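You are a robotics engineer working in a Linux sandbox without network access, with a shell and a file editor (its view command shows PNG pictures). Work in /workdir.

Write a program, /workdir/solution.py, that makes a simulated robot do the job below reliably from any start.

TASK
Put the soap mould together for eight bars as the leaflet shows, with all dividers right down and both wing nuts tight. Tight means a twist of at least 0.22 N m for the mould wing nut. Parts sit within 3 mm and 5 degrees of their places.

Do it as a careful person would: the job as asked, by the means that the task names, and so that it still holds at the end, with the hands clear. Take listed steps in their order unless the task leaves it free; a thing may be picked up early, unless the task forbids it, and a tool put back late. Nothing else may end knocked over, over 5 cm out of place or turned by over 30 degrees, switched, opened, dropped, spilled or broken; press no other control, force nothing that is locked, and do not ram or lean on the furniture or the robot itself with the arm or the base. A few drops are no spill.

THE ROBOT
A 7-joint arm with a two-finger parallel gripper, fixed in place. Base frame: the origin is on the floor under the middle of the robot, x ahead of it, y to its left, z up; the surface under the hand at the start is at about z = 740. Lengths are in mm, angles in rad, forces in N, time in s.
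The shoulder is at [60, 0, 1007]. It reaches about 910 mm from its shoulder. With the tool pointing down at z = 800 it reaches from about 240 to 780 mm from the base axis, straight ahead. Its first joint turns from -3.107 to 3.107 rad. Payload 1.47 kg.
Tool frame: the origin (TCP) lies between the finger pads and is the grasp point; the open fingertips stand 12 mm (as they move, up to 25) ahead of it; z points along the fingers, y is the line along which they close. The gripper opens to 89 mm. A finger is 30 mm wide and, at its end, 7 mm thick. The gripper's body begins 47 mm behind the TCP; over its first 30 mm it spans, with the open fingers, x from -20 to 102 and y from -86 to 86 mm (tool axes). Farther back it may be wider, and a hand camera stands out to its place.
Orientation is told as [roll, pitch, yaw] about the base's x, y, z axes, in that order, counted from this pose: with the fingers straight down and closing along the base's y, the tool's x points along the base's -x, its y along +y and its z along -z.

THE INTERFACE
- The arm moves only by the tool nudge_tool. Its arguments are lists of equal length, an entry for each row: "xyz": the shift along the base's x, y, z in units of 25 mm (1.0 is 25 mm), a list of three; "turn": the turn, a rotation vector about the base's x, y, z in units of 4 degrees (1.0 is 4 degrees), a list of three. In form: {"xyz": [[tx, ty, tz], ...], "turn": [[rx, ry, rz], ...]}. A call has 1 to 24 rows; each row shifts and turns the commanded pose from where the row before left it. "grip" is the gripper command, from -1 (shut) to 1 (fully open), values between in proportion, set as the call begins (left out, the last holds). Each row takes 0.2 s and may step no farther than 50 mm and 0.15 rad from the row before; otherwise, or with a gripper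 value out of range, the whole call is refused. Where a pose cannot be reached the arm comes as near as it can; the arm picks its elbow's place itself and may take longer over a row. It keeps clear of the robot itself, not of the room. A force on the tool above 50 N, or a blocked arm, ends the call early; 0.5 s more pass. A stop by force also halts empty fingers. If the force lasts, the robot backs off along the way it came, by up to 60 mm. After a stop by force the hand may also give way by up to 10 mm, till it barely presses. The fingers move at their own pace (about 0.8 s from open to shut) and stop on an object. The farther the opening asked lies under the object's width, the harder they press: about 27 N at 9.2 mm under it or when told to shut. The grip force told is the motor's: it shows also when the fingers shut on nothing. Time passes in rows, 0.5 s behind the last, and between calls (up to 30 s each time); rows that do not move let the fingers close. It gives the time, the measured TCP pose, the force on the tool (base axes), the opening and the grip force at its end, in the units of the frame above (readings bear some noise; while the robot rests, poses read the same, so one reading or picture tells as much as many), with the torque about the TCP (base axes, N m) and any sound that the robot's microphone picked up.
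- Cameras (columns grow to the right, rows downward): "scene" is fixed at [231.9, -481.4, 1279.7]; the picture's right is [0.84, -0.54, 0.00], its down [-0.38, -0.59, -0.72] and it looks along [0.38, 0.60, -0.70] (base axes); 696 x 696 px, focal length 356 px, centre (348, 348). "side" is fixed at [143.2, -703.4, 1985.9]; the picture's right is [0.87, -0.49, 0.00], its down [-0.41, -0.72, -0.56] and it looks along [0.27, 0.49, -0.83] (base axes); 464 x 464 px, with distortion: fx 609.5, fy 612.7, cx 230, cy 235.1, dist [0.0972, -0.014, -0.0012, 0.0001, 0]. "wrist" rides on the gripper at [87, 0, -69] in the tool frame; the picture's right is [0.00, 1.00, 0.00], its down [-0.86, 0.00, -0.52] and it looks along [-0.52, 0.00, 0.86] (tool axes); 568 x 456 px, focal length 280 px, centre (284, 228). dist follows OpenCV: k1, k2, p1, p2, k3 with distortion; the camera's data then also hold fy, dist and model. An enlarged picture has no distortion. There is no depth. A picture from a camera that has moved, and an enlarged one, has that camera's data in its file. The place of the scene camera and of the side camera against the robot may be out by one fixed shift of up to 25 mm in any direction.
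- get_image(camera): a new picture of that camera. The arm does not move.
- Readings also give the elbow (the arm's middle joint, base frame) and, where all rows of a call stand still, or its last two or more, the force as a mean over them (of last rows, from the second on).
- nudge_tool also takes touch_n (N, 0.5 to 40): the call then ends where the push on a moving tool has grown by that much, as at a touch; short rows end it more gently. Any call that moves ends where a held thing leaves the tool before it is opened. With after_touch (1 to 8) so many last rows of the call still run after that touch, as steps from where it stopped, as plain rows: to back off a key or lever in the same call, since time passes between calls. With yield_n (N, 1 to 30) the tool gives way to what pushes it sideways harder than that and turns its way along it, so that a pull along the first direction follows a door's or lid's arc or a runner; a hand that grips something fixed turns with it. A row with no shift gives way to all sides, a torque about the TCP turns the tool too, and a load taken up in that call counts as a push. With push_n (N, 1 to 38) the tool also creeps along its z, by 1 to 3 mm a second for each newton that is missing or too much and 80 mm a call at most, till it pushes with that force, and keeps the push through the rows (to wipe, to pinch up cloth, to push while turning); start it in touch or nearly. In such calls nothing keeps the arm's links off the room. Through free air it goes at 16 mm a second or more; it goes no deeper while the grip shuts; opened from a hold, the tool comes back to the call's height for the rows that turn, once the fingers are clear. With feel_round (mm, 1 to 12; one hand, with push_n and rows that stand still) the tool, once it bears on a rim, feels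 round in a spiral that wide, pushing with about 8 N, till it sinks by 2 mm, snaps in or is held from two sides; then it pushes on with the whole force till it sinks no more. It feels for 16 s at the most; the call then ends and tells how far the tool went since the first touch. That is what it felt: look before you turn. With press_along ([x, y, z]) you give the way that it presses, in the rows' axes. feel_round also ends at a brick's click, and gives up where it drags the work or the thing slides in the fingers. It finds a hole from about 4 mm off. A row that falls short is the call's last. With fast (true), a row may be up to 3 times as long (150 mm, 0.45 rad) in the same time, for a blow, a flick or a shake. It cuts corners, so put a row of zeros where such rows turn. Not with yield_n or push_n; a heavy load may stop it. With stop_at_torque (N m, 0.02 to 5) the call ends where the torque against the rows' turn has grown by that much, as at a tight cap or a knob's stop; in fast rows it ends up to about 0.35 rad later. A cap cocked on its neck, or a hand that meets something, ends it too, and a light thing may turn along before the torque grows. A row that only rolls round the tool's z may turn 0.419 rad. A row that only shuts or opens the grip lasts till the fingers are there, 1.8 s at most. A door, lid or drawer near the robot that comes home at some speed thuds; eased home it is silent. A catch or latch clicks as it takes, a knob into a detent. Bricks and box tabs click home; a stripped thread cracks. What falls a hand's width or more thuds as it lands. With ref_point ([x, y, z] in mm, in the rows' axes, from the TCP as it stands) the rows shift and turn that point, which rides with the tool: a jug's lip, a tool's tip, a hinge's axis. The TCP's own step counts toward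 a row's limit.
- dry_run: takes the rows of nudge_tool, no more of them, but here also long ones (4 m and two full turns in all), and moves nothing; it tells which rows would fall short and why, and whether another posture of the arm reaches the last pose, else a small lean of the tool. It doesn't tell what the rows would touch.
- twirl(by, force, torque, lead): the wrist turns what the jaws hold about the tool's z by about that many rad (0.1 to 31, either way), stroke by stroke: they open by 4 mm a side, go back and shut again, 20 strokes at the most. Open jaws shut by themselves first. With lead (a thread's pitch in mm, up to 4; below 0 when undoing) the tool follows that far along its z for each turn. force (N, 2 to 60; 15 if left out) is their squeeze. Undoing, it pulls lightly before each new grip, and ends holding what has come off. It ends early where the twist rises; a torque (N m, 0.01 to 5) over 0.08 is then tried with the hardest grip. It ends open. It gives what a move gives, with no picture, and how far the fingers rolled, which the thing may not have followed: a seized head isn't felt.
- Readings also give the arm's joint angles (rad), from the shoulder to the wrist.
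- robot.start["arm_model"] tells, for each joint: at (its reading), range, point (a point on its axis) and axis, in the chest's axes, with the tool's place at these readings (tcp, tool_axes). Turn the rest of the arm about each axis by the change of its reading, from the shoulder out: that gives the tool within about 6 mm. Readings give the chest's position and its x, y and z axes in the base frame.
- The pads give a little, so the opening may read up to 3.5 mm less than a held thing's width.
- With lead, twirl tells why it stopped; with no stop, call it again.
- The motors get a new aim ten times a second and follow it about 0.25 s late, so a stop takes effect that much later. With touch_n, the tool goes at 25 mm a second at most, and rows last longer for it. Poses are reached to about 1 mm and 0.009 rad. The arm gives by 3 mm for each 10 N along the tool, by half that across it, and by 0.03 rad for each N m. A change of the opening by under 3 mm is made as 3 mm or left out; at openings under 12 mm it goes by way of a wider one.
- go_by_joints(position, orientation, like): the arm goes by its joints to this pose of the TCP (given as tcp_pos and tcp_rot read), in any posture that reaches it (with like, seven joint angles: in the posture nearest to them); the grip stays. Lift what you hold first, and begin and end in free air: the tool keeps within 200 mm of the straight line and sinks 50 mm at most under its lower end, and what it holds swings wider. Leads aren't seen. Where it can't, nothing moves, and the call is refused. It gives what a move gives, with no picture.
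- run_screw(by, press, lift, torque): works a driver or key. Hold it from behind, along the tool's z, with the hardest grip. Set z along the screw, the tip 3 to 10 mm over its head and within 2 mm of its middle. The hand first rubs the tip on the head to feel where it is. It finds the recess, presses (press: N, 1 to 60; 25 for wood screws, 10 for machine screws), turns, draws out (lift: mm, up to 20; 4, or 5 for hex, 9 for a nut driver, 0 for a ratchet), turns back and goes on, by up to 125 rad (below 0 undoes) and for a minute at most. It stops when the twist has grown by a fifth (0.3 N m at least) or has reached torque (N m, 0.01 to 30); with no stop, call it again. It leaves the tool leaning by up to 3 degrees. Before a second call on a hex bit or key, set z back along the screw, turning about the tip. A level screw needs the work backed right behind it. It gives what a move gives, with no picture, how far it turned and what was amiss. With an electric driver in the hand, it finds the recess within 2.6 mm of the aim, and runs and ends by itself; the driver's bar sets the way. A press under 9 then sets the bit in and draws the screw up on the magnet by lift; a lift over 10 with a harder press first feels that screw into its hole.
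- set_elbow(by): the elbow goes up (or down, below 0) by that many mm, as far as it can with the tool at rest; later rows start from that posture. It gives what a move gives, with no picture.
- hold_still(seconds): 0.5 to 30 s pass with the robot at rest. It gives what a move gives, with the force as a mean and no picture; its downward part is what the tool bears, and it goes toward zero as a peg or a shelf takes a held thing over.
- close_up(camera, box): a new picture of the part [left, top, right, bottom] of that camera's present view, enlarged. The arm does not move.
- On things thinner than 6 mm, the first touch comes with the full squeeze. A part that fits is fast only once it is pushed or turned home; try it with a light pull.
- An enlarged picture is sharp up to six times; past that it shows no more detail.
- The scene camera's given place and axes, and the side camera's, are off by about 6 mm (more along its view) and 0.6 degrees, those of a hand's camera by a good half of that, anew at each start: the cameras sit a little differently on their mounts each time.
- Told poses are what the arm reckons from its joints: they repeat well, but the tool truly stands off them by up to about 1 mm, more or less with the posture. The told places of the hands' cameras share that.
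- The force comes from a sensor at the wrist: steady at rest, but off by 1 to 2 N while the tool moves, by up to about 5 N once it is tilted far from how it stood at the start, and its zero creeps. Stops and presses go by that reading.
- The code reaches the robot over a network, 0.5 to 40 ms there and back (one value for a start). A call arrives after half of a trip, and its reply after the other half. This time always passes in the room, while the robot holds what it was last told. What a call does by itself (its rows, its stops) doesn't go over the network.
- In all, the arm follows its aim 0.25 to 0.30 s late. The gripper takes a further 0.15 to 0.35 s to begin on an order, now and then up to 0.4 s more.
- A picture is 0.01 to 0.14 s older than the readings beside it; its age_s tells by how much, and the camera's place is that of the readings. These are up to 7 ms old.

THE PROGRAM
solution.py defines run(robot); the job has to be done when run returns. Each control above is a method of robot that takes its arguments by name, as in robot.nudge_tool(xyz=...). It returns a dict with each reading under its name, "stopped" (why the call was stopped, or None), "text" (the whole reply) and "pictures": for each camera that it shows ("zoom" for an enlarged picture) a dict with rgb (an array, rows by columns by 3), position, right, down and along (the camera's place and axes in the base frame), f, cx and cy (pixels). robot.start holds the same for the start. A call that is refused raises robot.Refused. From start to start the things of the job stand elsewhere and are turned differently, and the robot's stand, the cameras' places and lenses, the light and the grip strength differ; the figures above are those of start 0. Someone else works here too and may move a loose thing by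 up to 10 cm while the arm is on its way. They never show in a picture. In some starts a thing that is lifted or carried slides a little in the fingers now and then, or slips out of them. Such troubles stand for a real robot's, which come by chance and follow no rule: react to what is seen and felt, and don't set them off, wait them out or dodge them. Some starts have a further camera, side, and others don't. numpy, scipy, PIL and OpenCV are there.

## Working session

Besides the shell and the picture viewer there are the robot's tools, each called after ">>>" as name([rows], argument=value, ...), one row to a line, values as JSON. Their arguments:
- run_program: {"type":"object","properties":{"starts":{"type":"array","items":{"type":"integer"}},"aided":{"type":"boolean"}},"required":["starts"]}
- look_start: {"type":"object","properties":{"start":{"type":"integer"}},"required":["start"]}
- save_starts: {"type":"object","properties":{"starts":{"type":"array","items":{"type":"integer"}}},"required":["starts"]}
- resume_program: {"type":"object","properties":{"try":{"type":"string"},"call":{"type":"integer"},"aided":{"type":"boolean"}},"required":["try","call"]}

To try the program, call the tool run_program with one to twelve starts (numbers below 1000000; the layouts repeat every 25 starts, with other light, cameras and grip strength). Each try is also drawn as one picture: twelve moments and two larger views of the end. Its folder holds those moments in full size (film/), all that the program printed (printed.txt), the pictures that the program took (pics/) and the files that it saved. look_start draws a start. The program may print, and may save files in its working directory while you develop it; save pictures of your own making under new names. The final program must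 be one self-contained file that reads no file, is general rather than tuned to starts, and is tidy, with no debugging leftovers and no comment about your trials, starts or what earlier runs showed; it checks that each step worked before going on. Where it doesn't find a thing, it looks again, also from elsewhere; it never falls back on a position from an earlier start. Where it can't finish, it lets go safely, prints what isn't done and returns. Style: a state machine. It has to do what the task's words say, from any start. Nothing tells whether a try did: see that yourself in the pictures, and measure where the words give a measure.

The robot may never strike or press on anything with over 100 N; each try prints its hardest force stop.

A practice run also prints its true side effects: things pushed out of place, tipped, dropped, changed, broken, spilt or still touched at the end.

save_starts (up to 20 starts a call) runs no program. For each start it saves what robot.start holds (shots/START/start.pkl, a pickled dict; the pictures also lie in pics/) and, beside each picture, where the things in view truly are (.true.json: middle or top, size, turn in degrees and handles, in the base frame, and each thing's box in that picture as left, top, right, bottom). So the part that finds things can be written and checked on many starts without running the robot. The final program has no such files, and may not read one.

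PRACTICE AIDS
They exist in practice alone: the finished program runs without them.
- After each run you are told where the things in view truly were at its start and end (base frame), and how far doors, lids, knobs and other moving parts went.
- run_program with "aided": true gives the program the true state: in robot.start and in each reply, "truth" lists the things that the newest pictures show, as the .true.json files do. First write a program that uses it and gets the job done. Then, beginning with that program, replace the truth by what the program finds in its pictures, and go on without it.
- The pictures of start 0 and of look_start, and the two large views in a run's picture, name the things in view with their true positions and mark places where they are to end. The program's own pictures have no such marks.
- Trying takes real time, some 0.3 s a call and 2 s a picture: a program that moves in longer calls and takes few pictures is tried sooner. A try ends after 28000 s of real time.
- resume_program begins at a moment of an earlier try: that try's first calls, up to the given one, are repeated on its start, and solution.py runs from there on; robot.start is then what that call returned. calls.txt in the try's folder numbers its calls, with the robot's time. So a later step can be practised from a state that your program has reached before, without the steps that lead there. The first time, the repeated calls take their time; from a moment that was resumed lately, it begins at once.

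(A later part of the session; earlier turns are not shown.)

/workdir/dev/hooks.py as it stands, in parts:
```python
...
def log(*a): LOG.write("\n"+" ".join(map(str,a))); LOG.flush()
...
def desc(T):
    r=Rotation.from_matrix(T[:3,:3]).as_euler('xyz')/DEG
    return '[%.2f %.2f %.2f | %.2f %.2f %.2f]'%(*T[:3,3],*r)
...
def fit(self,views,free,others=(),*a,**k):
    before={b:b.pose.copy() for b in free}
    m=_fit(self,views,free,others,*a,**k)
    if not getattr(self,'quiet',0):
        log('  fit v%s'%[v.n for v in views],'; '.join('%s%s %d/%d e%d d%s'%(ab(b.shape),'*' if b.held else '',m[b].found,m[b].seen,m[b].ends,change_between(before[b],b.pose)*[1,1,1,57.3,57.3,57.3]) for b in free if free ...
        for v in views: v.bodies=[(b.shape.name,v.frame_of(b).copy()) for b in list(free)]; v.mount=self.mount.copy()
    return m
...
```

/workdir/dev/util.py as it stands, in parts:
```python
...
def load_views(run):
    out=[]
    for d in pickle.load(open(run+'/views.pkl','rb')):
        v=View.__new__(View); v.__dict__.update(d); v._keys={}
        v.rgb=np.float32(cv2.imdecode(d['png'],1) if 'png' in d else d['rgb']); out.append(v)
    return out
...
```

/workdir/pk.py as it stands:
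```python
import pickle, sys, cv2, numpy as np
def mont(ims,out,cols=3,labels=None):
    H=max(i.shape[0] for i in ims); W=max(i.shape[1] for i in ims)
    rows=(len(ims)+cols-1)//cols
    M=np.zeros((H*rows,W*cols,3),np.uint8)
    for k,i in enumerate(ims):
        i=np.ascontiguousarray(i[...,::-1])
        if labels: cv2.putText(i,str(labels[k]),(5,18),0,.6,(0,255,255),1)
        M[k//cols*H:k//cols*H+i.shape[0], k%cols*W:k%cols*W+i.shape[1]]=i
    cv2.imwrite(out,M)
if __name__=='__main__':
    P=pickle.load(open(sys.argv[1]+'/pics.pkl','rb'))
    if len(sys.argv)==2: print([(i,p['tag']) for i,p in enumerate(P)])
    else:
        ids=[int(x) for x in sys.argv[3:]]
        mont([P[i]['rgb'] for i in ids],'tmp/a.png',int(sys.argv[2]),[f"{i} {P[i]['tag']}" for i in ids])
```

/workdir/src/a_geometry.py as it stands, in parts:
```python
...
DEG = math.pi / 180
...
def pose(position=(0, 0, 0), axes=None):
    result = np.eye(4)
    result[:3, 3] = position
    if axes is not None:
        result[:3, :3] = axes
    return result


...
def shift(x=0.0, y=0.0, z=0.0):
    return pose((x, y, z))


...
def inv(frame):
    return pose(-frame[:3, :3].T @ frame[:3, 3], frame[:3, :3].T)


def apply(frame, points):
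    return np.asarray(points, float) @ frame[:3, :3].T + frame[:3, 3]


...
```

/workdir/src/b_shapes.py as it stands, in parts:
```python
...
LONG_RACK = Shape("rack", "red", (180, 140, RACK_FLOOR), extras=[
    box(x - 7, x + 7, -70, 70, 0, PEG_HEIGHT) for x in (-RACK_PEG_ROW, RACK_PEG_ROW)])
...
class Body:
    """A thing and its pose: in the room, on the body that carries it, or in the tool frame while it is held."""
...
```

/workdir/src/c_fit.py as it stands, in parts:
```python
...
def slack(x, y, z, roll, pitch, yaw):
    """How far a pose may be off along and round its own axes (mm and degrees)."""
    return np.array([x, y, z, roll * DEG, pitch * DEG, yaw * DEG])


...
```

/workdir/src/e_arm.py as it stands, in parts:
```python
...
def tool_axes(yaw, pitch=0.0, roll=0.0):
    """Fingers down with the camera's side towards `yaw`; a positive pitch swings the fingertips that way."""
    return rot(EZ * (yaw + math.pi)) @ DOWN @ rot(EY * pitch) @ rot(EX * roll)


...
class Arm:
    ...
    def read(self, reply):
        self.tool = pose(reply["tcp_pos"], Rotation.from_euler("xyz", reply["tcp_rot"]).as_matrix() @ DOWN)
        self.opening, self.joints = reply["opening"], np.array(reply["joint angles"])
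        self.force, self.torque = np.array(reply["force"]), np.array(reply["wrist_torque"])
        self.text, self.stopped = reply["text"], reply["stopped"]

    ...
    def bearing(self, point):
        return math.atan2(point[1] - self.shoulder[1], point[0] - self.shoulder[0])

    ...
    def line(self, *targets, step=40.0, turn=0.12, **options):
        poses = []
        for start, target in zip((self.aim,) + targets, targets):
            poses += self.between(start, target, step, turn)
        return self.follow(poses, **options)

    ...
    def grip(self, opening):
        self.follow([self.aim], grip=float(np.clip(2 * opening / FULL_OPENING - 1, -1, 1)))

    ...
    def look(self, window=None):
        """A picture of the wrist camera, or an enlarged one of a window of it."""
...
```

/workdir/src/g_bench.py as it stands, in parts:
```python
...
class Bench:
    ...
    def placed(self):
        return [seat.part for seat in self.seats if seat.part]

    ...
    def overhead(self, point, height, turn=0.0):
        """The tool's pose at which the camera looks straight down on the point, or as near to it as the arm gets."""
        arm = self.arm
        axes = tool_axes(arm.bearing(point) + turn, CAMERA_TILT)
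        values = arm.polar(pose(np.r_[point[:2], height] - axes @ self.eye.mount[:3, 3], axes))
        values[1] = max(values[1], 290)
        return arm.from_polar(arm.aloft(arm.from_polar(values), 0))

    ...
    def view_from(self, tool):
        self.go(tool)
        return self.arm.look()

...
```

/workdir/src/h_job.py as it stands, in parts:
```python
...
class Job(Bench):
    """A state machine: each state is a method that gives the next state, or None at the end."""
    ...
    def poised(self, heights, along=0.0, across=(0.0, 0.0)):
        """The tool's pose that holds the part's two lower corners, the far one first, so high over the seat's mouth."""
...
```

```bash
cd /workdir && W=130 ./lg runs/018_start0 | sed -n '/ #162 /,$p' | grep -v "^ #.*grip=" | grep -v "n1 " | head -64; ./sv 3 1 018_start0:25 018_start0:27 018_start0:28 018_start0:29 018_start0:30 018_start0:31
```

```text
 #163 n2 touch=6 p 632.5 36.6 811.9 F -1.3 3.0 0.1 M -0.04 0.02 -0.04 o12.0 e 0.8 0.9 0.8
 #164 n4 touch=5 p 632.2 35.9 809.9 F 0.5 2.6 -0.4 M -0.03 0.00 -0.02 o12.0 TOUCH4: e 0.5 0.2 0.0
 #165 n2 p 632.3 35.7 809.5 F -1.9 3.3 2.7 M 0.10 0.00 -0.02 o12.0 e 0.6 0.0 1.6
 #167 n2 touch=6 p 631.7 35.8 812.0 F -0.4 1.1 0.8 M -0.15 0.04 -0.02 o12.0 e 0.5 -0.8 0.6
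 #168 n4 touch=5 p 632.3 36.8 810.9 F 0.8 2.2 0.5 M -0.10 -0.01 0.01 o12.0 TOUCH4: e 1.1 0.2 -0.0
 #169 n2 p 632.1 36.8 810.8 F 0.6 3.0 2.6 M -0.14 0.04 -0.01 o12.0 e 0.9 0.2 1.9
 #171 n2 touch=6 p 632.2 36.0 812.8 F -1.3 0.7 0.6 M -0.12 0.06 -0.01 o12.0 e -0.3 -0.3 0.4
 #172 n4 touch=5 p 632.7 36.7 810.9 F -2.5 1.8 0.8 M -0.14 0.08 0.01 o12.0 TOUCH4: e 0.2 0.4 0.0
 #173 n2 p 632.7 36.7 810.9 F -3.2 2.7 3.7 M -0.14 0.10 -0.04 o12.0 e 0.2 0.4 2.0
 #175 n3 touch=6 p 632.6 38.3 812.3 F -0.3 0.8 -0.4 M -0.16 0.11 -0.04 o12.0 e 0.4 0.3 -0.1
 #176 n4 touch=5 p 632.7 38.2 810.4 F 0.3 1.0 0.2 M -0.09 0.04 -0.01 o12.0 TOUCH4: e 0.5 0.2 -0.0
 #177 n2 p 632.7 38.2 810.4 F -0.2 1.6 3.1 M -0.07 0.05 -0.06 o12.0 e 0.5 0.2 2.0
 #179 n4 touch=6 p 632.2 35.8 813.4 F -0.9 3.0 1.2 M -0.08 0.03 -0.03 o12.0 e 0.6 0.9 1.5
 #180 n4 touch=5 p 632.3 36.3 811.7 F -1.1 3.2 1.6 M -0.08 0.10 -0.02 o12.0 TOUCH4: e 0.7 1.4 0.0
 #181 n2 p 632.2 36.1 811.7 F -1.2 4.1 3.2 M -0.05 0.05 -0.05 o12.0 e 0.6 1.2 2.0
!! Setback: the short end does not go right down
== recover #182
 #183 h secon=0.5 p 632.0 34.2 813.0 F -0.6 1.5 1.1 M -0.15 0.07 -0.01 o12.0 
 #184 n10 p 632.0 34.6 872.5 F -0.2 0.6 -1.0 M -0.11 -0.03 -0.01 o12.0 e 0.4 -0.3 -0.7
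== carry #184
 #185 n3 p 632.5 36.3 923.4 F -0.1 0.3 -0.9 M -0.06 0.00 -0.01 o12.0 e 0.6 -0.2 -0.5
 #186 n3 p 632.7 35.9 872.6 F -0.1 0.4 -1.0 M -0.06 0.00 -0.01 o12.0 e 0.8 -0.6 -1.3
 fit v[28] SE* 56/65 e12 d[-0.19 0 -1.3 0 0.8 0.01]
 fit v[29] B 62/62 e55 d[0.32 -1.77 0.07 0 -0.01 -0.06]
 fit v[29] B 62/62 e55 d[0.26 0.29 0.05 0.01 -0.01 -0.06]; LS 102/102 e23 d[-0.19 -0.28 -0.01 0 0 0.05]; LS 1/113 e0 d[0. -0.03 0 
== touch_off #189
 #190 n8 touch=3 p 623.1 39.8 863.5 F 0.4 0.6 -1.1 M -0.10 0.07 -0.01 o12.0 e 0.1 -0.1 -0.4
 #191 n9 touch=6 p 623.6 40.2 857.4 F -1.0 -0.1 2.9 M 0.22 0.05 0.10 o12.0 e 0.6 0.3 2.5
 #192 n2 p 623.2 39.3 855.4 F -0.1 -0.2 2.7 M 0.20 0.00 0.01 o12.0 e 0.2 -0.6 2.5
 #193 n5 p 622.9 40.0 883.1 F 0.1 0.3 -1.2 M -0.06 0.02 -0.01 o12.0 e -0.1 0.1 0.2
== reset_grip #193
!! Setback: the short end has shifted in the fingers
 #194 n19 p 356.2 -137.9 983.4 F 0.3 0.6 -0.8 M -0.11 0.05 -0.01 o12.0 e -0.8 -0.5 -0.4
 #195 n8 p 356.1 -137.3 838.0 F 0.1 0.6 -0.8 M -0.10 0.03 -0.01 o12.0 e -0.9 0.1 -0.5
 #196 n21 touch=8 p 356.8 -137.9 786.7 F -0.8 1.3 2.9 M -0.18 0.10 -0.04 o12.0 e -0.2 -0.5 -0.2
 #200 n4 p 356.7 -137.9 805.8 F 0.0 0.7 -1.0 M -0.11 0.02 -0.02 o12.0 e -0.3 -0.5 -1.1
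 best v[30] SE 57/63 e12 [21.55 0.05 -3.36 | -180.00 -0.04 0.04] d[-0.45 -0.05 0.24 0 0.04 -0.04]
== carry #201
 #202 n19 p 632.1 39.7 922.4 F 0.2 0.7 -1.0 M -0.11 0.02 -0.01 o12.0 e 0.2 0.4 -1.5
 #203 n3 p 632.5 39.6 872.9 F 0.2 0.4 -0.6 M -0.06 0.04 0.00 o12.0 e 0.6 0.3 -0.9
 fit v[31] SE* 56/63 e12 d[0.11 -0.03 0.22 0 0.49 -0.01]
 fit v[32] B 108/108 e56 d[-0.96 0.71 1.07 0.1 0.03 0.16]
 fit v[32] B 128/128 e56 d[0.13 0.19 0.06 0.01 0 -0.03]; LS 88/94 e12 d[0.09 -0.37 -0.02 0 0 -0.11]; LS 44/113 e0 d[0. -0.6 0.07 -
== touch_off #205
 #206 n7 touch=3 p 623.8 40.3 862.1 F 0.0 0.6 -0.8 M -0.09 0.01 0.00 o12.0 e -0.1 0.2 -1.6
 #207 n10 touch=6 p 624.8 40.2 854.8 F -1.0 -0.3 2.9 M 0.23 0.07 0.10 o12.0 e 0.9 0.1 0.1
 #208 n2 p 624.6 40.3 853.8 F -0.4 -0.3 3.1 M 0.21 0.03 0.03 o12.0 e 0.7 0.2 1.1
 #209 n5 p 623.9 39.9 881.5 F 0.2 0.5 -1.3 M -0.07 0.04 -0.01 o12.0 e -0.0 -0.2 -1.2
== reset_grip #209
!! Setback: the short end has shifted in the fingers
 #210 n19 p 357.3 -136.8 983.5 F 0.4 0.3 -0.8 M -0.05 0.08 -0.01 o12.0 e 0.1 0.2 -1.4
 #211 n8 p 356.7 -136.9 836.6 F 0.2 0.5 -0.7 M -0.07 0.03 0.00 o12.0 e -0.5 0.1 -1.9
 #213 n21 touch=8 p 357.6 -137.8 786.4 F -0.2 0.5 0.6 M -0.07 0.04 -0.02 o12.0 e 0.4 -0.8 -0.5
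 #217 n4 p 357.6 -137.7 805.8 F 0.2 0.6 -0.9 M -0.09 0.05 -0.01 o12.0 e 0.4 -0.7 -1.1
 best v[33] SE 62/65 e15 [21.72 0.05 -3.11 | 180.00 -0.00 0.04] d[0.17 -0.05 0 0 0 -0.04]
== carry #218
 #219 n19 p 632.3 39.1 923.6 F 0.4 0.5 -1.1 M -0.06 0.07 -0.02 o12.0 e -0.3 0.7 -1.9
 #220 n3 p 633.4 37.9 875.0 F 0.1 0.4 -0.7 M -0.06 0.03 -0.01 o12.0 e 0.8 -0.5 -0.3
 fit v[34] SE* 53/65 e9 d[1.06 -0.04 0.85 0 0.56 -0.01]
 fit v[35] B 84/84 e56 d[-0.21 0.57 -0.04 -0.05 0.05 0.12]
 fit v[35] B 125/125 e56 d[0.14 -0.39 -0.11 0 0.02 0.03]; LS 89/95 e12 d[0.12 0.38 -0.02 0 0 -0.05]; LS 42/113 e0 d[0. -0.49 0.06 
== touch_off #222
 #223 n7 touch=3 p 624.3 38.6 862.2 F 0.2 0.4 -0.6 M -0.07 0.04 -0.01 o12.0 e 0.8 0.1 -1.0
 #224 n10 touch=6 p 624.9 38.5 855.7 F -0.5 -0.6 3.0 M 0.26 0.00 0.03 o12.0 e 1.3 -0.0 1.5
```

View /workdir/tmp/a.png

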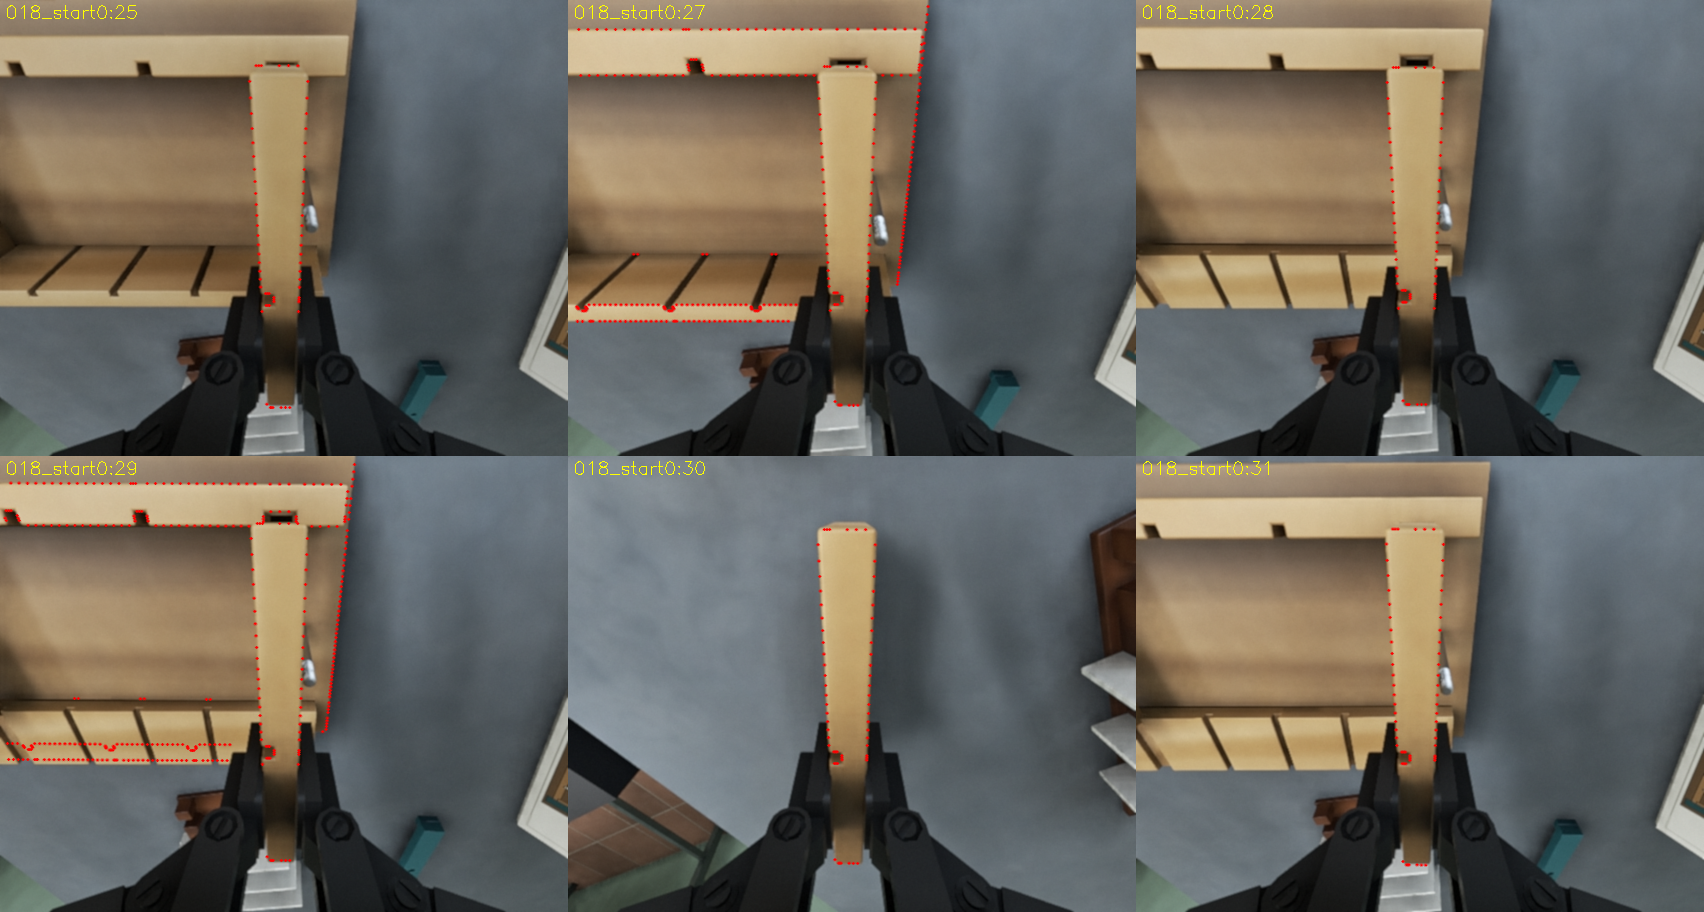

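```bash
cd /workdir && cat > dev/x10.py <<'E'
RESUME='/workdir/runs/018_start0/ck_136_carry.pkl'
def sink(self):
    arm, entry = self.arm, self.plan.seat.entry
    along, across = self.offset
    home = self.poised((-entry, -entry), along, across)
    log('held',desc(inv(self.plan.part.pose)),'home',desc(inv(self.base.pose)@self.home()))
    for h in (46,25,12,7,4,-3):
        arm.line(shift(z=h)@home,step=2,touch_n=5); v=arm.look()
        B=[Body(p.shape,p.pose.copy(),carrier=self.base) for p in self.placed[:2]]
        self.eye.fit([v],{b:slack(.3,3,.3,5,.1,.5) for b in B},[self.load],(5,3,1.5,.8))
    self.plan.seat=None
Job.sink=sink
E
./mk dev/x10.py; W=150 ./lg runs/018_start4 | grep -A7 -E "^== carry #" | grep -E "fit.*\*.*d\[[^;]*$" | grep -v "; " ; W=150 ./lg runs/018_start4 | grep -B5 -A3 "Setback"
```

```text
 fit v[10] LS* 110/116 e15 d[1.23 -0.07 -5.01 0 -0.16 -0.19]
 fit v[12] LS* 107/108 e18 d[0.22 -0.04 0.21 0 -0.45 -0.01]
 fit v[17] LS* 97/106 e18 d[-0.15 0.13 -0.09 0 0. -0.11]
 fit v[22] SE* 60/63 e18 d[0.52 0.05 -0.5 0 -0.35 -0.04]
 fit v[27] SE* 57/64 e18 d[-0.68 -0.12 0.03 0 0.32 -0.05]
 fit v[94] LD* 55/61 e9 d[0.02 -0.04 -0.31 0 0.31 -0.04]
 fit v[99] CD* 48/52 e6 d[-0.39 0.18 -0.41 0 -0.93 -0.11]
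 fit v[102] CD* 52/52 e6 d[0.08 0.01 -1.24 0 0.43 -0.02]
 fit v[107] CD* 50/50 e6 d[0.27 -0.14 -1.28 0 0.05 -0.09]
 fit v[112] CD* 50/50 e6 d[0.02 0.14 -1.15 0 -0.2 -0.08]
 fit v[117] CB* 88/113 e10 d[0.15 0 -3.34 0 2.86 -0.]
 fit v[119] CB* 95/112 e17 d[1.07 -0.04 -1.14 0 -0.21 0.03]
 fit v[124] CB* 100/112 e17 d[-0.05 -0.05 1.44 0 -0.27 -0.16]
 #44 n23 p 572.9 -42.4 930.9 F 0.1 0.7 -1.5 M -0.12 0.01 -0.01 o14.1 e 0.6 -0.1 -0.1
 #45 s by=100 p 572.5 -42.2 931.1 F 0.2 0.7 -1.3 M -0.11 0.03 -0.01 o14.1 
 #46 n6 p 572.0 -42.4 831.0 F 0.3 0.3 -1.1 M -0.05 0.04 0.00 o14.1 e -0.3 -0.1 -0.1
 fit v[10] LS* 110/116 e15 d[1.23 -0.07 -5.01 0 -0.16 -0.19]
== reset_grip #47
!! Setback: the long side has shifted in the fingers
 #48 n13 p 351.5 -155.3 1101.0 F 0.2 0.6 -1.2 M -0.09 0.03 0.00 o14.1 e 0.1 -0.3 0.4
 #49 s by=100 p 351.2 -155.3 1100.3 F 0.2 1.2 -1.4 M -0.18 0.04 0.00 o14.1 
 #50 n11 p 351.0 -154.9 900.5 F 0.2 0.9 -0.9 M -0.14 0.02 0.00 o14.1 e -0.4 0.1 0.4
--
 #187 n9 touch=5 p 535.3 302.2 792.4 F -0.1 1.1 0.1 M -0.18 -0.02 0.01 o18.0 e -0.4 -0.1 -0.0
 #188 n1 grip=-1.0 p 535.2 302.2 792.3 F -0.1 1.0 0.2 M -0.13 -0.02 0.00 o4.0 e -0.5 -0.1 -0.1
 #189 n5 touch=15 p 535.4 302.6 818.3 F 0.1 0.7 -0.5 M -0.11 0.01 0.00 o4.0 e -0.3 0.3 0.9
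== carry #189
 #190 n22 p 558.8 239.3 923.6 F 0.1 0.7 0.1 M -0.14 0.02 0.00 o0.0 stopped in row 9: the held thing left the tool; the commanded pose is now the measu
!! Setback: the fingers have shut on nothing
== recover #190
 #191 h secon=0.5 p 559.2 239.4 923.5 F -0.3 1.1 0.1 M -0.17 -0.05 0.00 o0.0 
== search #191
--
== take #211
 #212 n2 p 568.3 271.5 826.2 F 0.1 1.5 -0.1 M -0.22 0.03 0.01 o64.0 e -0.3 -0.6 0.2
 #213 n10 touch=5 p 568.0 263.9 791.2 F -0.2 1.7 -0.2 M -0.26 -0.02 0.02 o64.0 e 0.4 -0.6 0.4
 #214 n1 grip=-1.0 p 568.0 264.0 791.3 F -0.2 1.4 -0.3 M -0.22 -0.04 0.02 o49.9 e 0.4 -0.5 0.5
 #215 n5 touch=15 p 567.7 264.1 815.6 F -0.2 1.7 -0.2 M -0.25 -0.03 0.02 o38.1 stopped in row 5: the held thing left the tool; the commanded pose is n
!! Setback: the long divider is stuck
== recover #215
 #216 h secon=0.5 p 567.7 264.1 815.6 F -0.2 1.7 0.0 M -0.25 -0.03 0.02 o0.0 
== search #216
--
 fit v[100] B 43/43 e39 d[-0.05 0.03 -0.01 -0.01 0.01 0.14]; LS 138/141 e21 d[-0.1 -0.03 -0.02 0 0 -0.17]; LS 144/155 e24 d[-0.16 0.02 -0.01 0.02 0 -0
== touch_off #541
 #542 n6 touch=3 p 613.9 51.4 867.3 F 1.5 1.3 -1.1 M -0.23 -0.04 0.02 o4.0 TOUCH5: e 0.5 -0.3 -0.4
 #543 n5 p 614.2 51.1 897.9 F 0.4 1.4 -1.1 M -0.21 0.05 0.00 o4.0 e 0.8 -0.6 0.2
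== reset_grip #543
!! Setback: the cross divider has shifted in the fingers
 #544 n10 p 424.7 -168.9 959.4 F 0.0 1.5 -0.6 M -0.24 0.00 0.00 o4.0 e 0.5 -0.1 -0.2
 #545 s by=100 p 425.4 -168.9 959.5 F -0.1 1.4 -0.6 M -0.21 -0.01 0.00 o4.0 
 #546 n7 p 423.7 -169.4 838.9 F 0.0 1.1 -0.4 M -0.17 -0.01 0.00 o4.0 e -0.5 -0.6 0.8
--
 #652 n1 p 448.4 -12.7 912.3 F 0.8 1.1 -1.8 M -0.18 0.09 0.03 o24.0 e 1.3 -0.1 0.0
 #653 s by=100 p 447.9 -12.8 912.1 F 0.5 1.3 -1.8 M -0.21 0.07 0.02 o24.0 
 #654 n2 p 446.7 -13.3 876.2 F 0.4 1.2 -2.1 M -0.18 0.06 0.02 o24.0 e -0.4 -0.7 -0.1
 fit v[117] CB* 88/113 e10 d[0.15 0 -3.34 0 2.86 -0.]
== reset_grip #655
!! Setback: the clamp bar has shifted in the fingers
 #656 n14 p 316.8 -212.9 1006.2 F -0.1 1.3 -1.9 M -0.21 -0.03 -0.05 o24.0 e -0.1 -0.2 0.0
 #657 s by=100 p 316.3 -212.4 1005.9 F -0.4 1.2 -1.6 M -0.20 -0.05 -0.04 o24.0 
 #658 n8 p 317.5 -212.7 846.4 F -0.4 1.5 -1.7 M -0.24 -0.06 -0.05 o24.0 e 0.6 -0.0 0.4
```

>>> resume_program(try="018_start0", call=136)

```text
start 0: the program ran to its end; ended at 240 s after 26 calls; force stops 0; side effects: mould end1 is still touched; picture: runs/019_start0/film.png
truly, at the start (base frame, mm): soap mould base middle [529.0, 79.0, 786.0], turned -11.0 degrees; long mould side middle [409.0, 455.0, 772.0], turned -46.0 degrees; long mould side middle [627.0, 248.0, 768.0], turned 178.0 degrees; short mould end middle [535.0, -137.0, 771.0], turned -180.0 degrees; short mould end middle [535.0, -313.0, 771.0], turned 0.0 degrees; long divider middle [535.0, 382.0, 771.0], turned -90.0 degrees; cross divider middle [535.0, -181.0, 771.0], turned 0.0 degrees; cross divider middle [535.0, -225.0, 771.0], turned 0.0 degrees; cross divider middle [535.0, -269.0, 771.0], turned 0.0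 degrees; teal clamp bar middle [742.0, 292.0, 750.0], turned -3.0 degrees; teal clamp bar middle [740.0, -289.0, 750.0], turned 76.0 degrees; mould wing nut middle [533.0, -462.0, 748.0], turned 54.0 degrees; mould wing nut middle [550.0, -377.0, 748.0], turned -15.0 degrees
truly, at the end (base frame, mm): soap mould base middle [530.0, 79.0, 786.0], turned -11.0 degrees; long mould side middle [518.0, 13.0, 783.0], turned -11.0 degrees; long mould side middle [542.0, 145.0, 783.0], turned 169.0 degrees; short mould end middle [424.0, 99.0, 786.0], turned -101.0 degrees; short mould end middle [636.0, 58.0, 786.0], turned 79.0 degrees; long divider middle [535.0, 382.0, 771.0], turned -90.0 degrees; cross divider middle [535.0, -181.0, 771.0], turned 0.0 degrees; cross divider middle [535.0, -225.0, 771.0], turned 0.0 degrees; cross divider middle [535.0, -269.0, 771.0], turned 0.0 degrees; teal clamp bar middle [742.0, 292.0, 750.0], turned -3.0 degrees; teal clamp bar middle [740.0, -289.0, 750.0], turned 76.0 degrees; mould wing nut middle [533.0, -462.0, 748.0], turned 54.0 degrees; mould wing nut middle [550.0, -377.0, 748.0], turned -15.0 degrees; soap mould leaflet middle [957.0, -23.0, 873.0], turned -89.0 degrees
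```

```bash
cd /workdir && W=250 ./lg runs/019_start0 | sed -n '/== enter/,$p' | head -24;  W=150 ./lg runs/018_start4 | sed -n '/== search #191/,/== take #5[0-9][0-9]/p' | grep -v "^ #" | cut -c1-125| head -70
```

```text
== enter #145
 #146 n1 p 632.2 35.8 859.7 F -0.9 0.3 0.0 M -0.05 -0.05 0.02 o12.0 e 0.6 -0.3 -0.1
 #147 n10 touch=2.5 stop_=0.14 p 632.3 37.9 857.2 F 0.3 0.5 -0.7 M -0.10 0.05 -0.01 o12.0 e 0.4 -0.1 -0.7
 #148 n7 touch=3 p 633.0 41.1 857.9 F 0.0 0.0 -0.6 M -0.03 0.00 -0.01 o12.0 e 0.4 -0.7 0.0
 #149 n1 p 632.9 41.0 857.9 F -0.1 -0.1 -0.8 M -0.03 -0.01 -0.01 o12.0 e 0.3 -0.8 0.0
 #150 n10 touch=2.5 stop_=0.14 p 632.6 39.6 853.4 F -0.1 0.4 -0.5 M -0.10 -0.02 -0.01 o12.0 e 0.3 -0.2 -0.9
== sink #150
held [-21.66 0.10 -3.71 | -180.00 0.14 0.06] home [-108.29 -0.09 50.00 | 0.00 0.00 -90.15]
 #151 n2 touch=5 p 631.9 37.4 852.3 F 0.3 0.6 -0.7 M -0.08 0.05 -0.01 o12.0 e 0.1 -0.4 -1.0
 fit v[3] LS 77/77 e12 d[0.36 0.18 0.05 1.72 0 0.08]; LS 98/99 e15 d[-0.11 -0.18 0.05 -0.79 -0.01 -0.08]
 #153 n11 touch=5 p 632.4 37.4 831.6 F 0.0 0.6 -0.4 M -0.05 0.00 -0.01 o12.0 e 0.6 -0.4 -0.7
 fit v[4] LS 68/68 e12 d[0.1 0.04 -0.08 -0.55 -0.02 0.09]; LS 75/75 e12 d[0.1 -0.26 -0.11 -1.32 0 0.01]
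 #155 n7 touch=5 p 632.5 37.1 818.6 F 0.0 0.1 -0.7 M -0.03 0.00 -0.01 o12.0 e 0.7 -0.7 -0.7
 fit v[5] LS 61/61 e12 d[0.03 0.05 -0.09 -1. -0.01 0.04]; LS 48/48 e6 d[0.07 -0.34 -0.09 -1.69 -0.01 -0.24]
 #157 n3 touch=5 p 632.2 37.2 813.0 F 0.1 0.5 -0.5 M -0.09 0.01 -0.02 o12.0 e 0.4 -0.6 -1.3
 fit v[6] LS 57/57 e12 d[0.18 -0.23 -0.1 -0.77 -0.02 0.03]; LS 40/40 e6 d[0.04 -0.17 -0.06 -1.27 -0.02 -0.26]
 #159 n2 touch=5 p 632.3 36.8 811.5 F -0.3 0.0 0.7 M 0.05 0.03 0.01 o12.0 e 0.5 -1.0 0.2
 fit v[7] LS 59/59 e12 d[0.19 0.11 -0.12 -0.62 -0.02 0.04]; LS 41/41 e6 d[-0.05 -0.28 0.09 -1.4 -0.02 -0.23]
 #161 n4 touch=5 p 632.1 36.5 808.0 F -0.2 0.0 0.2 M 0.02 0.01 0.01 o12.0 TOUCH4: e 0.3 -1.3 -0.0
 fit v[8] LS 52/52 e9 d[0.22 0.04 -0.09 -0.75 -0.02 0.01]; LS 30/30 e6 d[0.02 0.24 -0.04 -1.77 -0.01 -0.19]
a long side [-0.65 0.06 0.08 | 0.12 -0.01 -0.00]
a long side [0.32 0.21 -0.04 | -0.19 0.01 0.02]
a short end [0.47 0.04 -0.03 | -0.01 0.00 -0.13]
cpu 0.884111909
== search #191
 rect LD 0.79 [542.68 265.19 765.16 | 90.86 -1.14 -100.10]
 best v[32, 33, 34, 35] LD 807/807 e270 [591.44 255.81 766.10 | 89.48 0.10 80.33] d[0.7 0.17 -49.66 -1.64 -179.6 0.53]
 best v[32, 33, 34, 35] LD 481/801 e0 [589.55 244.52 764.78 | 89.60 0.17 80.33] d[0.01 1.14 0.43 -2.77 -0.64 -0.39]
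 best v[32, 33, 34, 35] LD 807/807 e270 [591.45 255.81 765.72 | 89.90 0.03 80.33] d[0.86 17.2 -45.75 -10.07 177.77 9.17]
 rect LD 0.44 [576.05 260.12 786.15 | 34.38 -8.97 -106.78]
 best v[32, 33, 34, 35] LD 128/983 e93 [578.04 260.44 781.79 | 33.71 -7.30 -106.62] d[-1.55 -0.86 -4.47 -0.65 1.47 -0.8]
 best v[32, 33, 34, 35] LD 111/954 e34 [558.13 263.11 806.87 | 32.41 18.06 86.98] d[0.1 -0.07 -1.56 -2.12 -0.06 0.6]
 best v[32, 33, 34, 35] LD 152/971 e41 [584.17 252.83 759.45 | 142.01 15.44 85.94] d[2.42 1.07 -51.83 176.3 -0.16 1.15]
== choose #207
== approach #207 LD c2.0 [633.32 178.54 838.13 | 90.00 -60.00 0.02]
 best v[36] LD 201/202 e63 [591.55 255.49 766.33 | 89.60 0.28 80.28] d[-0.3 0.23 0.16 0.12 -0.04 -0.18]
== take #211
!! Setback: the long divider is stuck
== recover #215
== search #216
 rect LD 0.78 [590.76 257.28 767.36 | 86.28 1.80 80.01]
 best v[37, 38, 39, 40] LD 790/790 e264 [590.63 256.44 765.94 | 89.48 0.08 80.36] d[-0.8 -1.45 -0.08 3.2 0.29 1.73]
 best v[37, 38, 39, 40] LD 470/777 e0 [588.66 244.78 764.24 | 90.20 0.13 80.38] d[-0.1 2.09 -0.2 -9.32 -0.03 0.49]
 best v[37, 38, 39, 40] LD 791/791 e265 [590.63 256.43 765.33 | 90.44 -0.01 80.36] d[-0.35 17.81 -3.66 -11.29 -1.9 -5.61]
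 rect LD 0.43 [548.70 264.44 782.59 | -32.74 -7.08 77.57]
 best v[37, 38, 39, 40] LD 174/872 e61 [576.37 261.59 739.48 | 144.65 -7.37 77.52] d[-2.17 0.11 -51.26 177.4 -0.3 0.33]
 best v[37, 38, 39, 40] LD 279/988 e119 [588.58 256.79 768.34 | -33.47 1.46 79.89] d[-1.52 -2.28 -13.82 8.02 1.21 178.64]
 best v[37, 38, 39, 40] LD 91/892 e41 [576.94 262.75 791.35 | -31.40 13.13 72.73] d[-0.24 -0.47 -1.12 2.92 -0.9 -0.3]
== choose #232
== approach #232 LD c2.0 [633.32 178.54 838.13 | 90.00 -60.00 0.02]
 best v[41] LD 204/204 e66 [590.71 256.32 766.16 | 89.64 0.23 80.38] d[-0.11 0.22 0.1 0.16 0.02 -0.15]
== take #236
== put_down #240
 fit v[42] LD* 146/146 e35 d[-2.24 -2.06 0.03 -0.01 -0.11 1.34]
== inspect #250
 fit v[43, 44] LD 36/392 e5 d[-3.29 -2.48 -1.1 0.31 -1.03 -0.87]
== search #258
 rect LD 0.83 [675.25 228.21 753.29 | 93.83 -7.24 178.63]
 best v[45, 46, 47, 48] LD 825/825 e278 [674.08 178.38 756.68 | 89.43 7.68 -1.52] d[0.41 0.03 -49.96 -0.7 179.81 -5.15]
 best v[45, 46, 47, 48] LD 489/823 e0 [662.52 178.71 757.46 | 89.51 7.74 -1.53] d[-0.26 0.49 -50.07 -4.28 179.59 -1.2]
 best v[45, 46, 47, 48] LD 519/831 e13 [683.97 228.16 754.01 | 90.71 -7.84 178.49] d[4.67 2.88 -0.38 -5.39 -0.03 -1.62]
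 rect LD 0.37 [670.78 194.26 798.20 | 34.38 16.27 -173.70]
 best v[45, 46, 47, 48] LD 132/1126 e34 [669.97 194.00 797.94 | 33.92 15.75 -173.08] d[0.88 0.13 -0.11 -0.63 -0.1 0.78]
 best v[45, 46, 47, 48] LD 124/1107 e20 [665.09 194.80 801.13 | 35.19 19.82 -5.99] d[1.65 -1.81 0.08 0.99 -0.24 -0.44]
 best v[45, 46, 47, 48] LD 98/1132 e29 [660.74 196.89 806.94 | -33.31 19.89 -6.04] d[-2.41 -0.61 0.02 1.57 0.56 -1.26]
== choose #273
== approach #273 LD c2.0 [437.92 178.48 838.13 | 90.00 60.00 0.02]
 best v[49] LD 204/208 e66 [674.30 178.10 756.64 | 90.12 7.90 -1.47] d[0.23 -0.01 0.28 0.69 0.05 -0.22]
== take #277
== put_down #281
 fit v[50] LD* 125/136 e19 d[-0.09 -0.3 -0.09 0 0.05 0.22]
== inspect #291
 fit v[51, 52] LD 44/390 e13 d[1.29 -1.12 -1.78 -0.05 0.4 1.26]
== search #298
 rect LD 0.78 [386.46 180.77 752.88 | 94.17 -8.70 0.43]
 best v[53, 54, 55, 56] LD 806/806 e276 [386.25 180.70 755.36 | 89.95 -7.43 -0.04] d[0.17 2.49 -0.11 -4.28 -0.51 -1.25]
 best v[53, 54, 55, 56] LD 407/816 e5 [426.90 230.67 760.39 | 89.97 7.48 179.97] d[-3.06 -0.9 -49.62 -0.93 -179.61 6.47]
 best v[53, 54, 55, 56] LD 435/815 e0 [413.33 230.68 758.80 | 89.83 7.43 179.96] d[0 -3.15 0.11 7.17 0.02 -1.21]
 rect LD 0.42 [393.40 217.44 814.10 | -34.38 -23.72 -176.73]
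 best v[53, 54, 55, 56] LD 50/822 e26 [394.71 217.30 811.39 | -34.66 -22.73 -175.69] d[-2.29 1.29 -1.49 0.13 0.28 1.35]
 best v[53, 54, 55, 56] LD 76/1082 e33 [394.09 206.76 810.32 | -33.14 23.15 -0.58] d[0.43 0.21 0.9 0.51 -1.47 1.03]
 best v[53, 54, 55, 56] LD 117/1102 e35 [392.84 197.59 799.77 | -34.88 17.26 -9.54] d[-0.6 -1.18 0.66 -0.22 0.05 -1.44]
== choose #311
== approach #311 LD c2.0 [633.32 178.54 838.13 | 90.00 -60.00 0.02]
 best v[57] LD 207/207 e69 [386.09 180.19 755.88 | 89.99 -7.44 -0.03] d[-0.1 0.53 0.5 0.04 0.01 0.]
== take #315
== put_down #319
 fit v[58] LD* 146/146 e35 d[-0.18 -0.39 0.06 0 -0.04 -0.15]
== inspect #328
 fit v[59, 60] LD 43/404 e15 d[0.9 -2.62 -0.73 -0.94 -1.3 -1.03]
== search #335
 rect LD 0.77 [674.90 179.70 750.21 | 100.12 7.37 -1.54]
 best v[61, 62, 63, 64] LD 827/827 e279 [676.22 178.47 756.37 | 90.10 7.57 -1.21] d[0.55 6.39 0.08 -10.06 0.31 -0.24]
 best v[61, 62, 63, 64] LD 476/1162 e54 [679.10 185.49 782.39 | 58.13 7.74 -1.21] d[0.8 -0.37 -50.29 2.32 179.58 -6.45]
```

```bash
cd /workdir && python3 - <<'E'
exec(open('/workdir/dev/util.py').read())
V=load_views('runs/019_start0')
ims=[cv2.resize(np.uint8(V[k].rgb[30:430,235:330]),None,fx=2.5,fy=2.5,interpolation=cv2.INTER_CUBIC) for k in (0,2,3,5,6,7,8)]
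mont(ims,'tmp/a.png',7,['0','2','3','5','6','7','8'])
E
W=125 ./lg runs/018_start4 | sed -n '/== search #335/,/== take #5[0-9][0-9]/p' | grep -E "^(==|!!| fit|.*TOUCH)" | grep -v -E "choose|== take"| cut -c1-110| head -50
```

```text
== search #335
== approach #348 LD c2.0 [437.92 178.48 838.13 | 90.00 60.00 0.02]
== put_down #356
 fit v[66] LD* 136/145 e29 d[0.29 0.24 -0.07 0.01 0.04 0.15]
 #361 n9 touch=3 p 458.1 203.0 870.3 F 3.5 2.0 -0.9 M -0.15 0.54 0.23 o49.5 TOUCH6: e 0.0 -0.4 -0.0
 #362 n18 touch=2 p 458.4 203.3 870.4 F 3.4 1.7 -1.1 M -0.14 0.51 0.21 o49.5 TOUCH3: e 0.3 -0.1 0.1
== inspect #365
 fit v[67, 68] LD 60/393 e28 d[-3.44 -3.8 -2.74 -0.51 -0.95 -2.61]
== search #372
== approach #385 LD c2.0 [633.32 178.54 838.13 | 90.00 -60.00 0.02]
== put_down #394
 fit v[74] LD* 147/147 e35 d[-0.31 -0.26 0.11 -0.02 0.05 -0.21]
 #400 n18 touch=2 p 615.4 204.0 855.1 F -3.7 0.7 -0.5 M -0.01 -0.53 -0.08 o49.9 TOUCH11: e 0.9 0.4 0.0
== inspect #403
 fit v[75, 76] LD 57/403 e31 d[-1.23 -3.49 2.77 0.36 -2.16 -1.51]
== search #412
== approach #427 LD c2.0 [437.92 178.48 838.13 | 90.00 60.00 0.02]
== put_down #436
 fit v[82] LD* 124/136 e21 d[-0.65 -0.54 0.04 0 -0.13 -0.13]
 #441 n9 touch=3 p 456.8 204.1 870.8 F 3.7 2.5 -0.7 M -0.21 0.53 0.29 o49.9 TOUCH6: e -0.8 0.6 0.0
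 #442 n18 touch=2 p 457.3 203.8 871.1 F 3.9 2.7 -0.4 M -0.18 0.55 0.30 o49.9 TOUCH3: e -0.3 0.3 0.3
== inspect #445
 fit v[83, 84] LD 51/396 e24 d[2.29 -0.38 -1.27 1.21 1.75 -1.55]
== search #452
== approach #466 LD c2.0 [633.32 178.54 838.13 | 90.00 -60.00 0.02]
== put_down #475
 fit v[90] LD* 142/144 e35 d[0.45 0.13 0.04 0 -0.22 0.01]
 #481 n18 touch=2 p 613.7 203.5 853.6 F -3.2 0.8 -0.4 M -0.09 -0.53 -0.10 o49.9 TOUCH11: e 0.1 -0.1 0.0
== inspect #484
 fit v[91, 92] LD 388/404 e115 d[-0.45 -5.55 -0.53 -0.33 0.2 -3.35]
== approach #493 LD c8.0 seat
== carry #502
 fit v[94] LD* 55/61 e9 d[0.02 -0.04 -0.31 0 0.31 -0.04]
 fit v[95] B 39/46 e35 d[-0.17 0.86 -1.37 0 0.09 0.03]
 fit v[95] B 38/45 e34 d[-0.13 -0.21 -0.08 0 0.01 -0.06]; LS 120/122 e22 d[0.23 0.2 0 0.01 0 0.1]; LS 117/122 
== touch_off #509
 #511 n10 touch=6 p 568.5 30.2 860.4 F -3.7 0.6 0.2 M -0.07 -0.46 -0.13 o4.0 TOUCH10: e 0.8 -0.2 -0.0
 fit v[96] B 6/7 e0 d[-0.08 0.18 -0.18 0.02 0 0.02]
 fit v[96] B 6/6 e0 d[0.02 0.16 -0.02 0.01 0 0.]; LS 118/121 e21 d[-0.01 -0.17 -0.01 0.01 0 0.]; LS 115/120 e2
== enter #514
== sink #519
 #522 n2 touch=5 p 568.8 25.9 810.2 F -3.9 0.5 -0.5 M -0.06 -0.53 -0.11 o4.0 TOUCH2: e 0.9 0.8 0.0
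== release #523 excess -0.0
 fit v[97] B 6/7 e0 d[-0.19 0.05 0.35 0 0.01 -0.19]
 fit v[97] B 8/17 e0 d[-0.04 -0.02 0.03 0.01 0.01 -0.02]; LS 145/152 e24 d[-0.05 -0.04 -0.04 0 0.01 0.1]; LS 1
== approach #527 CD c0.0 seat
```

View /workdir/tmp/a.png

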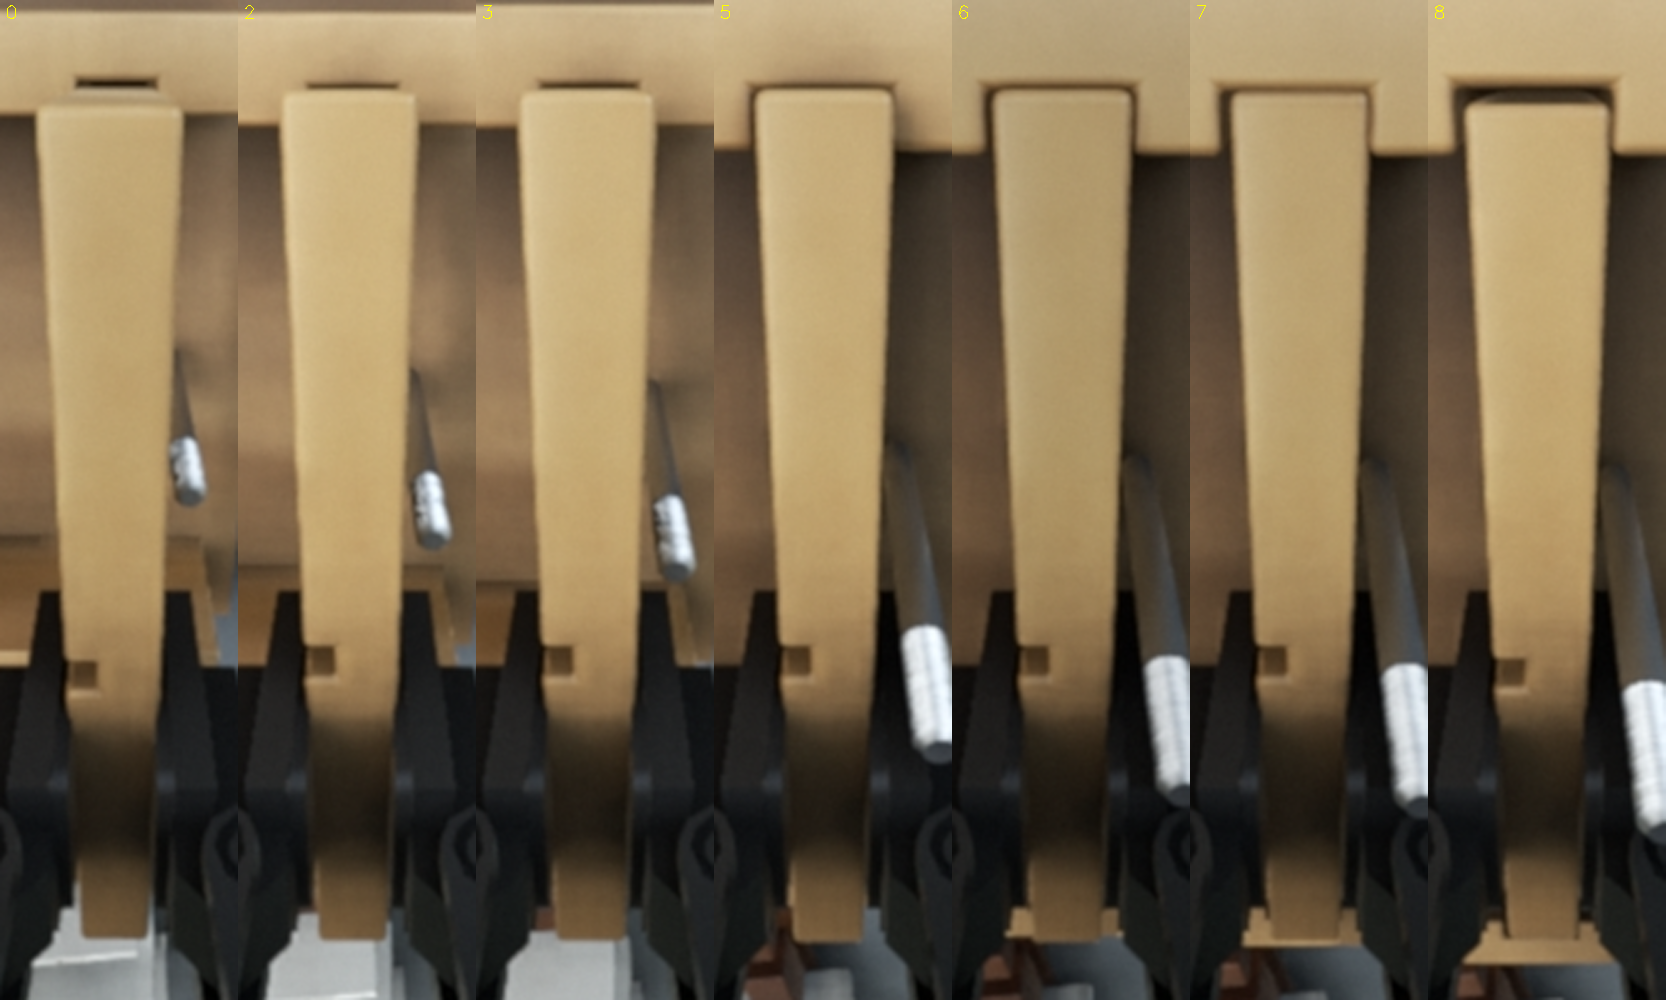

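```bash
cd /workdir && ls runs/018_start4/ | grep ck_ | sort -t_ -k2 -n | tr '\n' ' '; cat > dev/x10.py <<'E'
RESUME='/workdir/runs/018_start4/ck_527_choose.pkl'
def choose(self):
    arm=self.arm; rack=[r for r in self.fixtures if r.shape is LONG_RACK][0]; log(desc(rack.pose))
    arm.grip(88)
    p=apply(rack.pose,(-79,0,0))
    for q,h in ((p,880),(apply(rack.pose,(79,0,0)),880),(rack.pose[:3,3],950)):
        T=self.overhead(q,h,math.pi/2-arm.bearing(q)+ (math.pi if 0 else 0)); self.view_from(T)
    self.view_from(pose(p+(0,-40,75),tool_axes(math.pi/2,50*DEG)))
    for v in VIEWS: v.mount=self.eye.mount; v.rack=rack.pose
Job.choose=choose
E
./mk dev/x10.py
```

```text
ck_34_choose.pkl ck_43_carry.pkl ck_57_carry.pkl ck_82_choose.pkl ck_91_carry.pkl ck_115_choose.pkl ck_123_carry.pkl ck_147_choose.pkl ck_156_carry.pkl ck_180_choose.pkl ck_189_carry.pkl ck_190_recover.pkl ck_191_search.pkl ck_207_choose.pkl ck_215_recover.pkl ck_216_search.pkl ck_232_choose.pkl ck_258_search.pkl ck_273_choose.pkl ck_298_search.pkl ck_311_choose.pkl ck_335_search.pkl ck_348_choose.pkl ck_372_search.pkl ck_385_choose.pkl ck_412_search.pkl ck_427_choose.pkl ck_452_search.pkl ck_466_choose.pkl ck_493_choose.pkl ck_502_carry.pkl ck_527_choose.pkl ck_536_carry.pkl ck_552_carry.pkl ck_575_choose.pkl ck_584_carry.pkl ck_607_choose.pkl ck_616_carry.pkl ck_639_choose.pkl ck_649_carry.pkl ck_665_carry.pkl ck_680_choose.pkl ck_688_carry.pkl ck_703_choose.pkl ck_703_study_nut.pkl ck_728_study_nut.pkl ck_746_carry_nut.pkl ck_758_screw.pkl ck_835_choose.pkl ck_835_study_nut.pkl ck_860_study_nut.pkl ck_880_carry_nut.pkl ck_892_screw.pkl ck_971_choose.pkl 
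```

>>> resume_program(try="018_start4", call=527)

```text
start 4: the program ran to its end; ended at 806 s after 16 calls; force stops 0; side effects: none; picture: runs/020_start4/film.png
truly, at the start (base frame, mm): soap mould base middle [566.0, 24.0, 786.0], turned -175.0 degrees; long mould side middle [298.0, 240.0, 768.0], turned 73.0 degrees; long mould side middle [585.0, 282.0, 774.0], turned 90.0 degrees; short mould end middle [535.0, -237.0, 771.0], turned -180.0 degrees; short mould end middle [535.0, -413.0, 771.0], turned 0.0 degrees; long divider middle [535.0, 282.0, 771.0], turned -90.0 degrees; cross divider middle [535.0, -281.0, 771.0], turned 0.0 degrees; cross divider middle [535.0, -325.0, 771.0], turned 0.0 degrees; cross divider middle [535.0, -369.0, 771.0], turned 0.0 degrees; teal clamp bar middle [723.0, 340.0, 750.0], turned -34.0 degrees; teal clamp bar middle [735.0, -334.0, 750.0], turned 106.0 degrees; mould wing nut middle [439.0, -454.0, 748.0], turned -69.0 degrees; mould wing nut middle [514.0, -486.0, 748.0], turned -3.0 degrees
truly, at the end (base frame, mm): soap mould base middle [567.0, 24.0, 786.0], turned -175.0 degrees; long mould side middle [573.0, -43.0, 783.0], turned 5.0 degrees; long mould side middle [561.0, 91.0, 783.0], turned -175.0 degrees; short mould end middle [675.0, 34.0, 786.0], turned 95.0 degrees; short mould end middle [459.0, 16.0, 786.0], turned -85.0 degrees; long divider middle [568.0, 25.0, 786.0], turned 5.0 degrees; cross divider middle [535.0, -281.0, 771.0], turned 0.0 degrees; cross divider middle [535.0, -325.0, 771.0], turned 0.0 degrees; cross divider middle [535.0, -369.0, 771.0], turned 0.0 degrees; teal clamp bar middle [723.0, 340.0, 750.0], turned -34.0 degrees; teal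 clamp bar middle [735.0, -334.0, 750.0], turned 106.0 degrees; mould wing nut middle [439.0, -454.0, 748.0], turned -69.0 degrees; mould wing nut middle [514.0, -486.0, 748.0], turned -3.0 degrees; soap mould leaflet middle [885.0, -15.0, 873.0], turned -92.0 degrees
```

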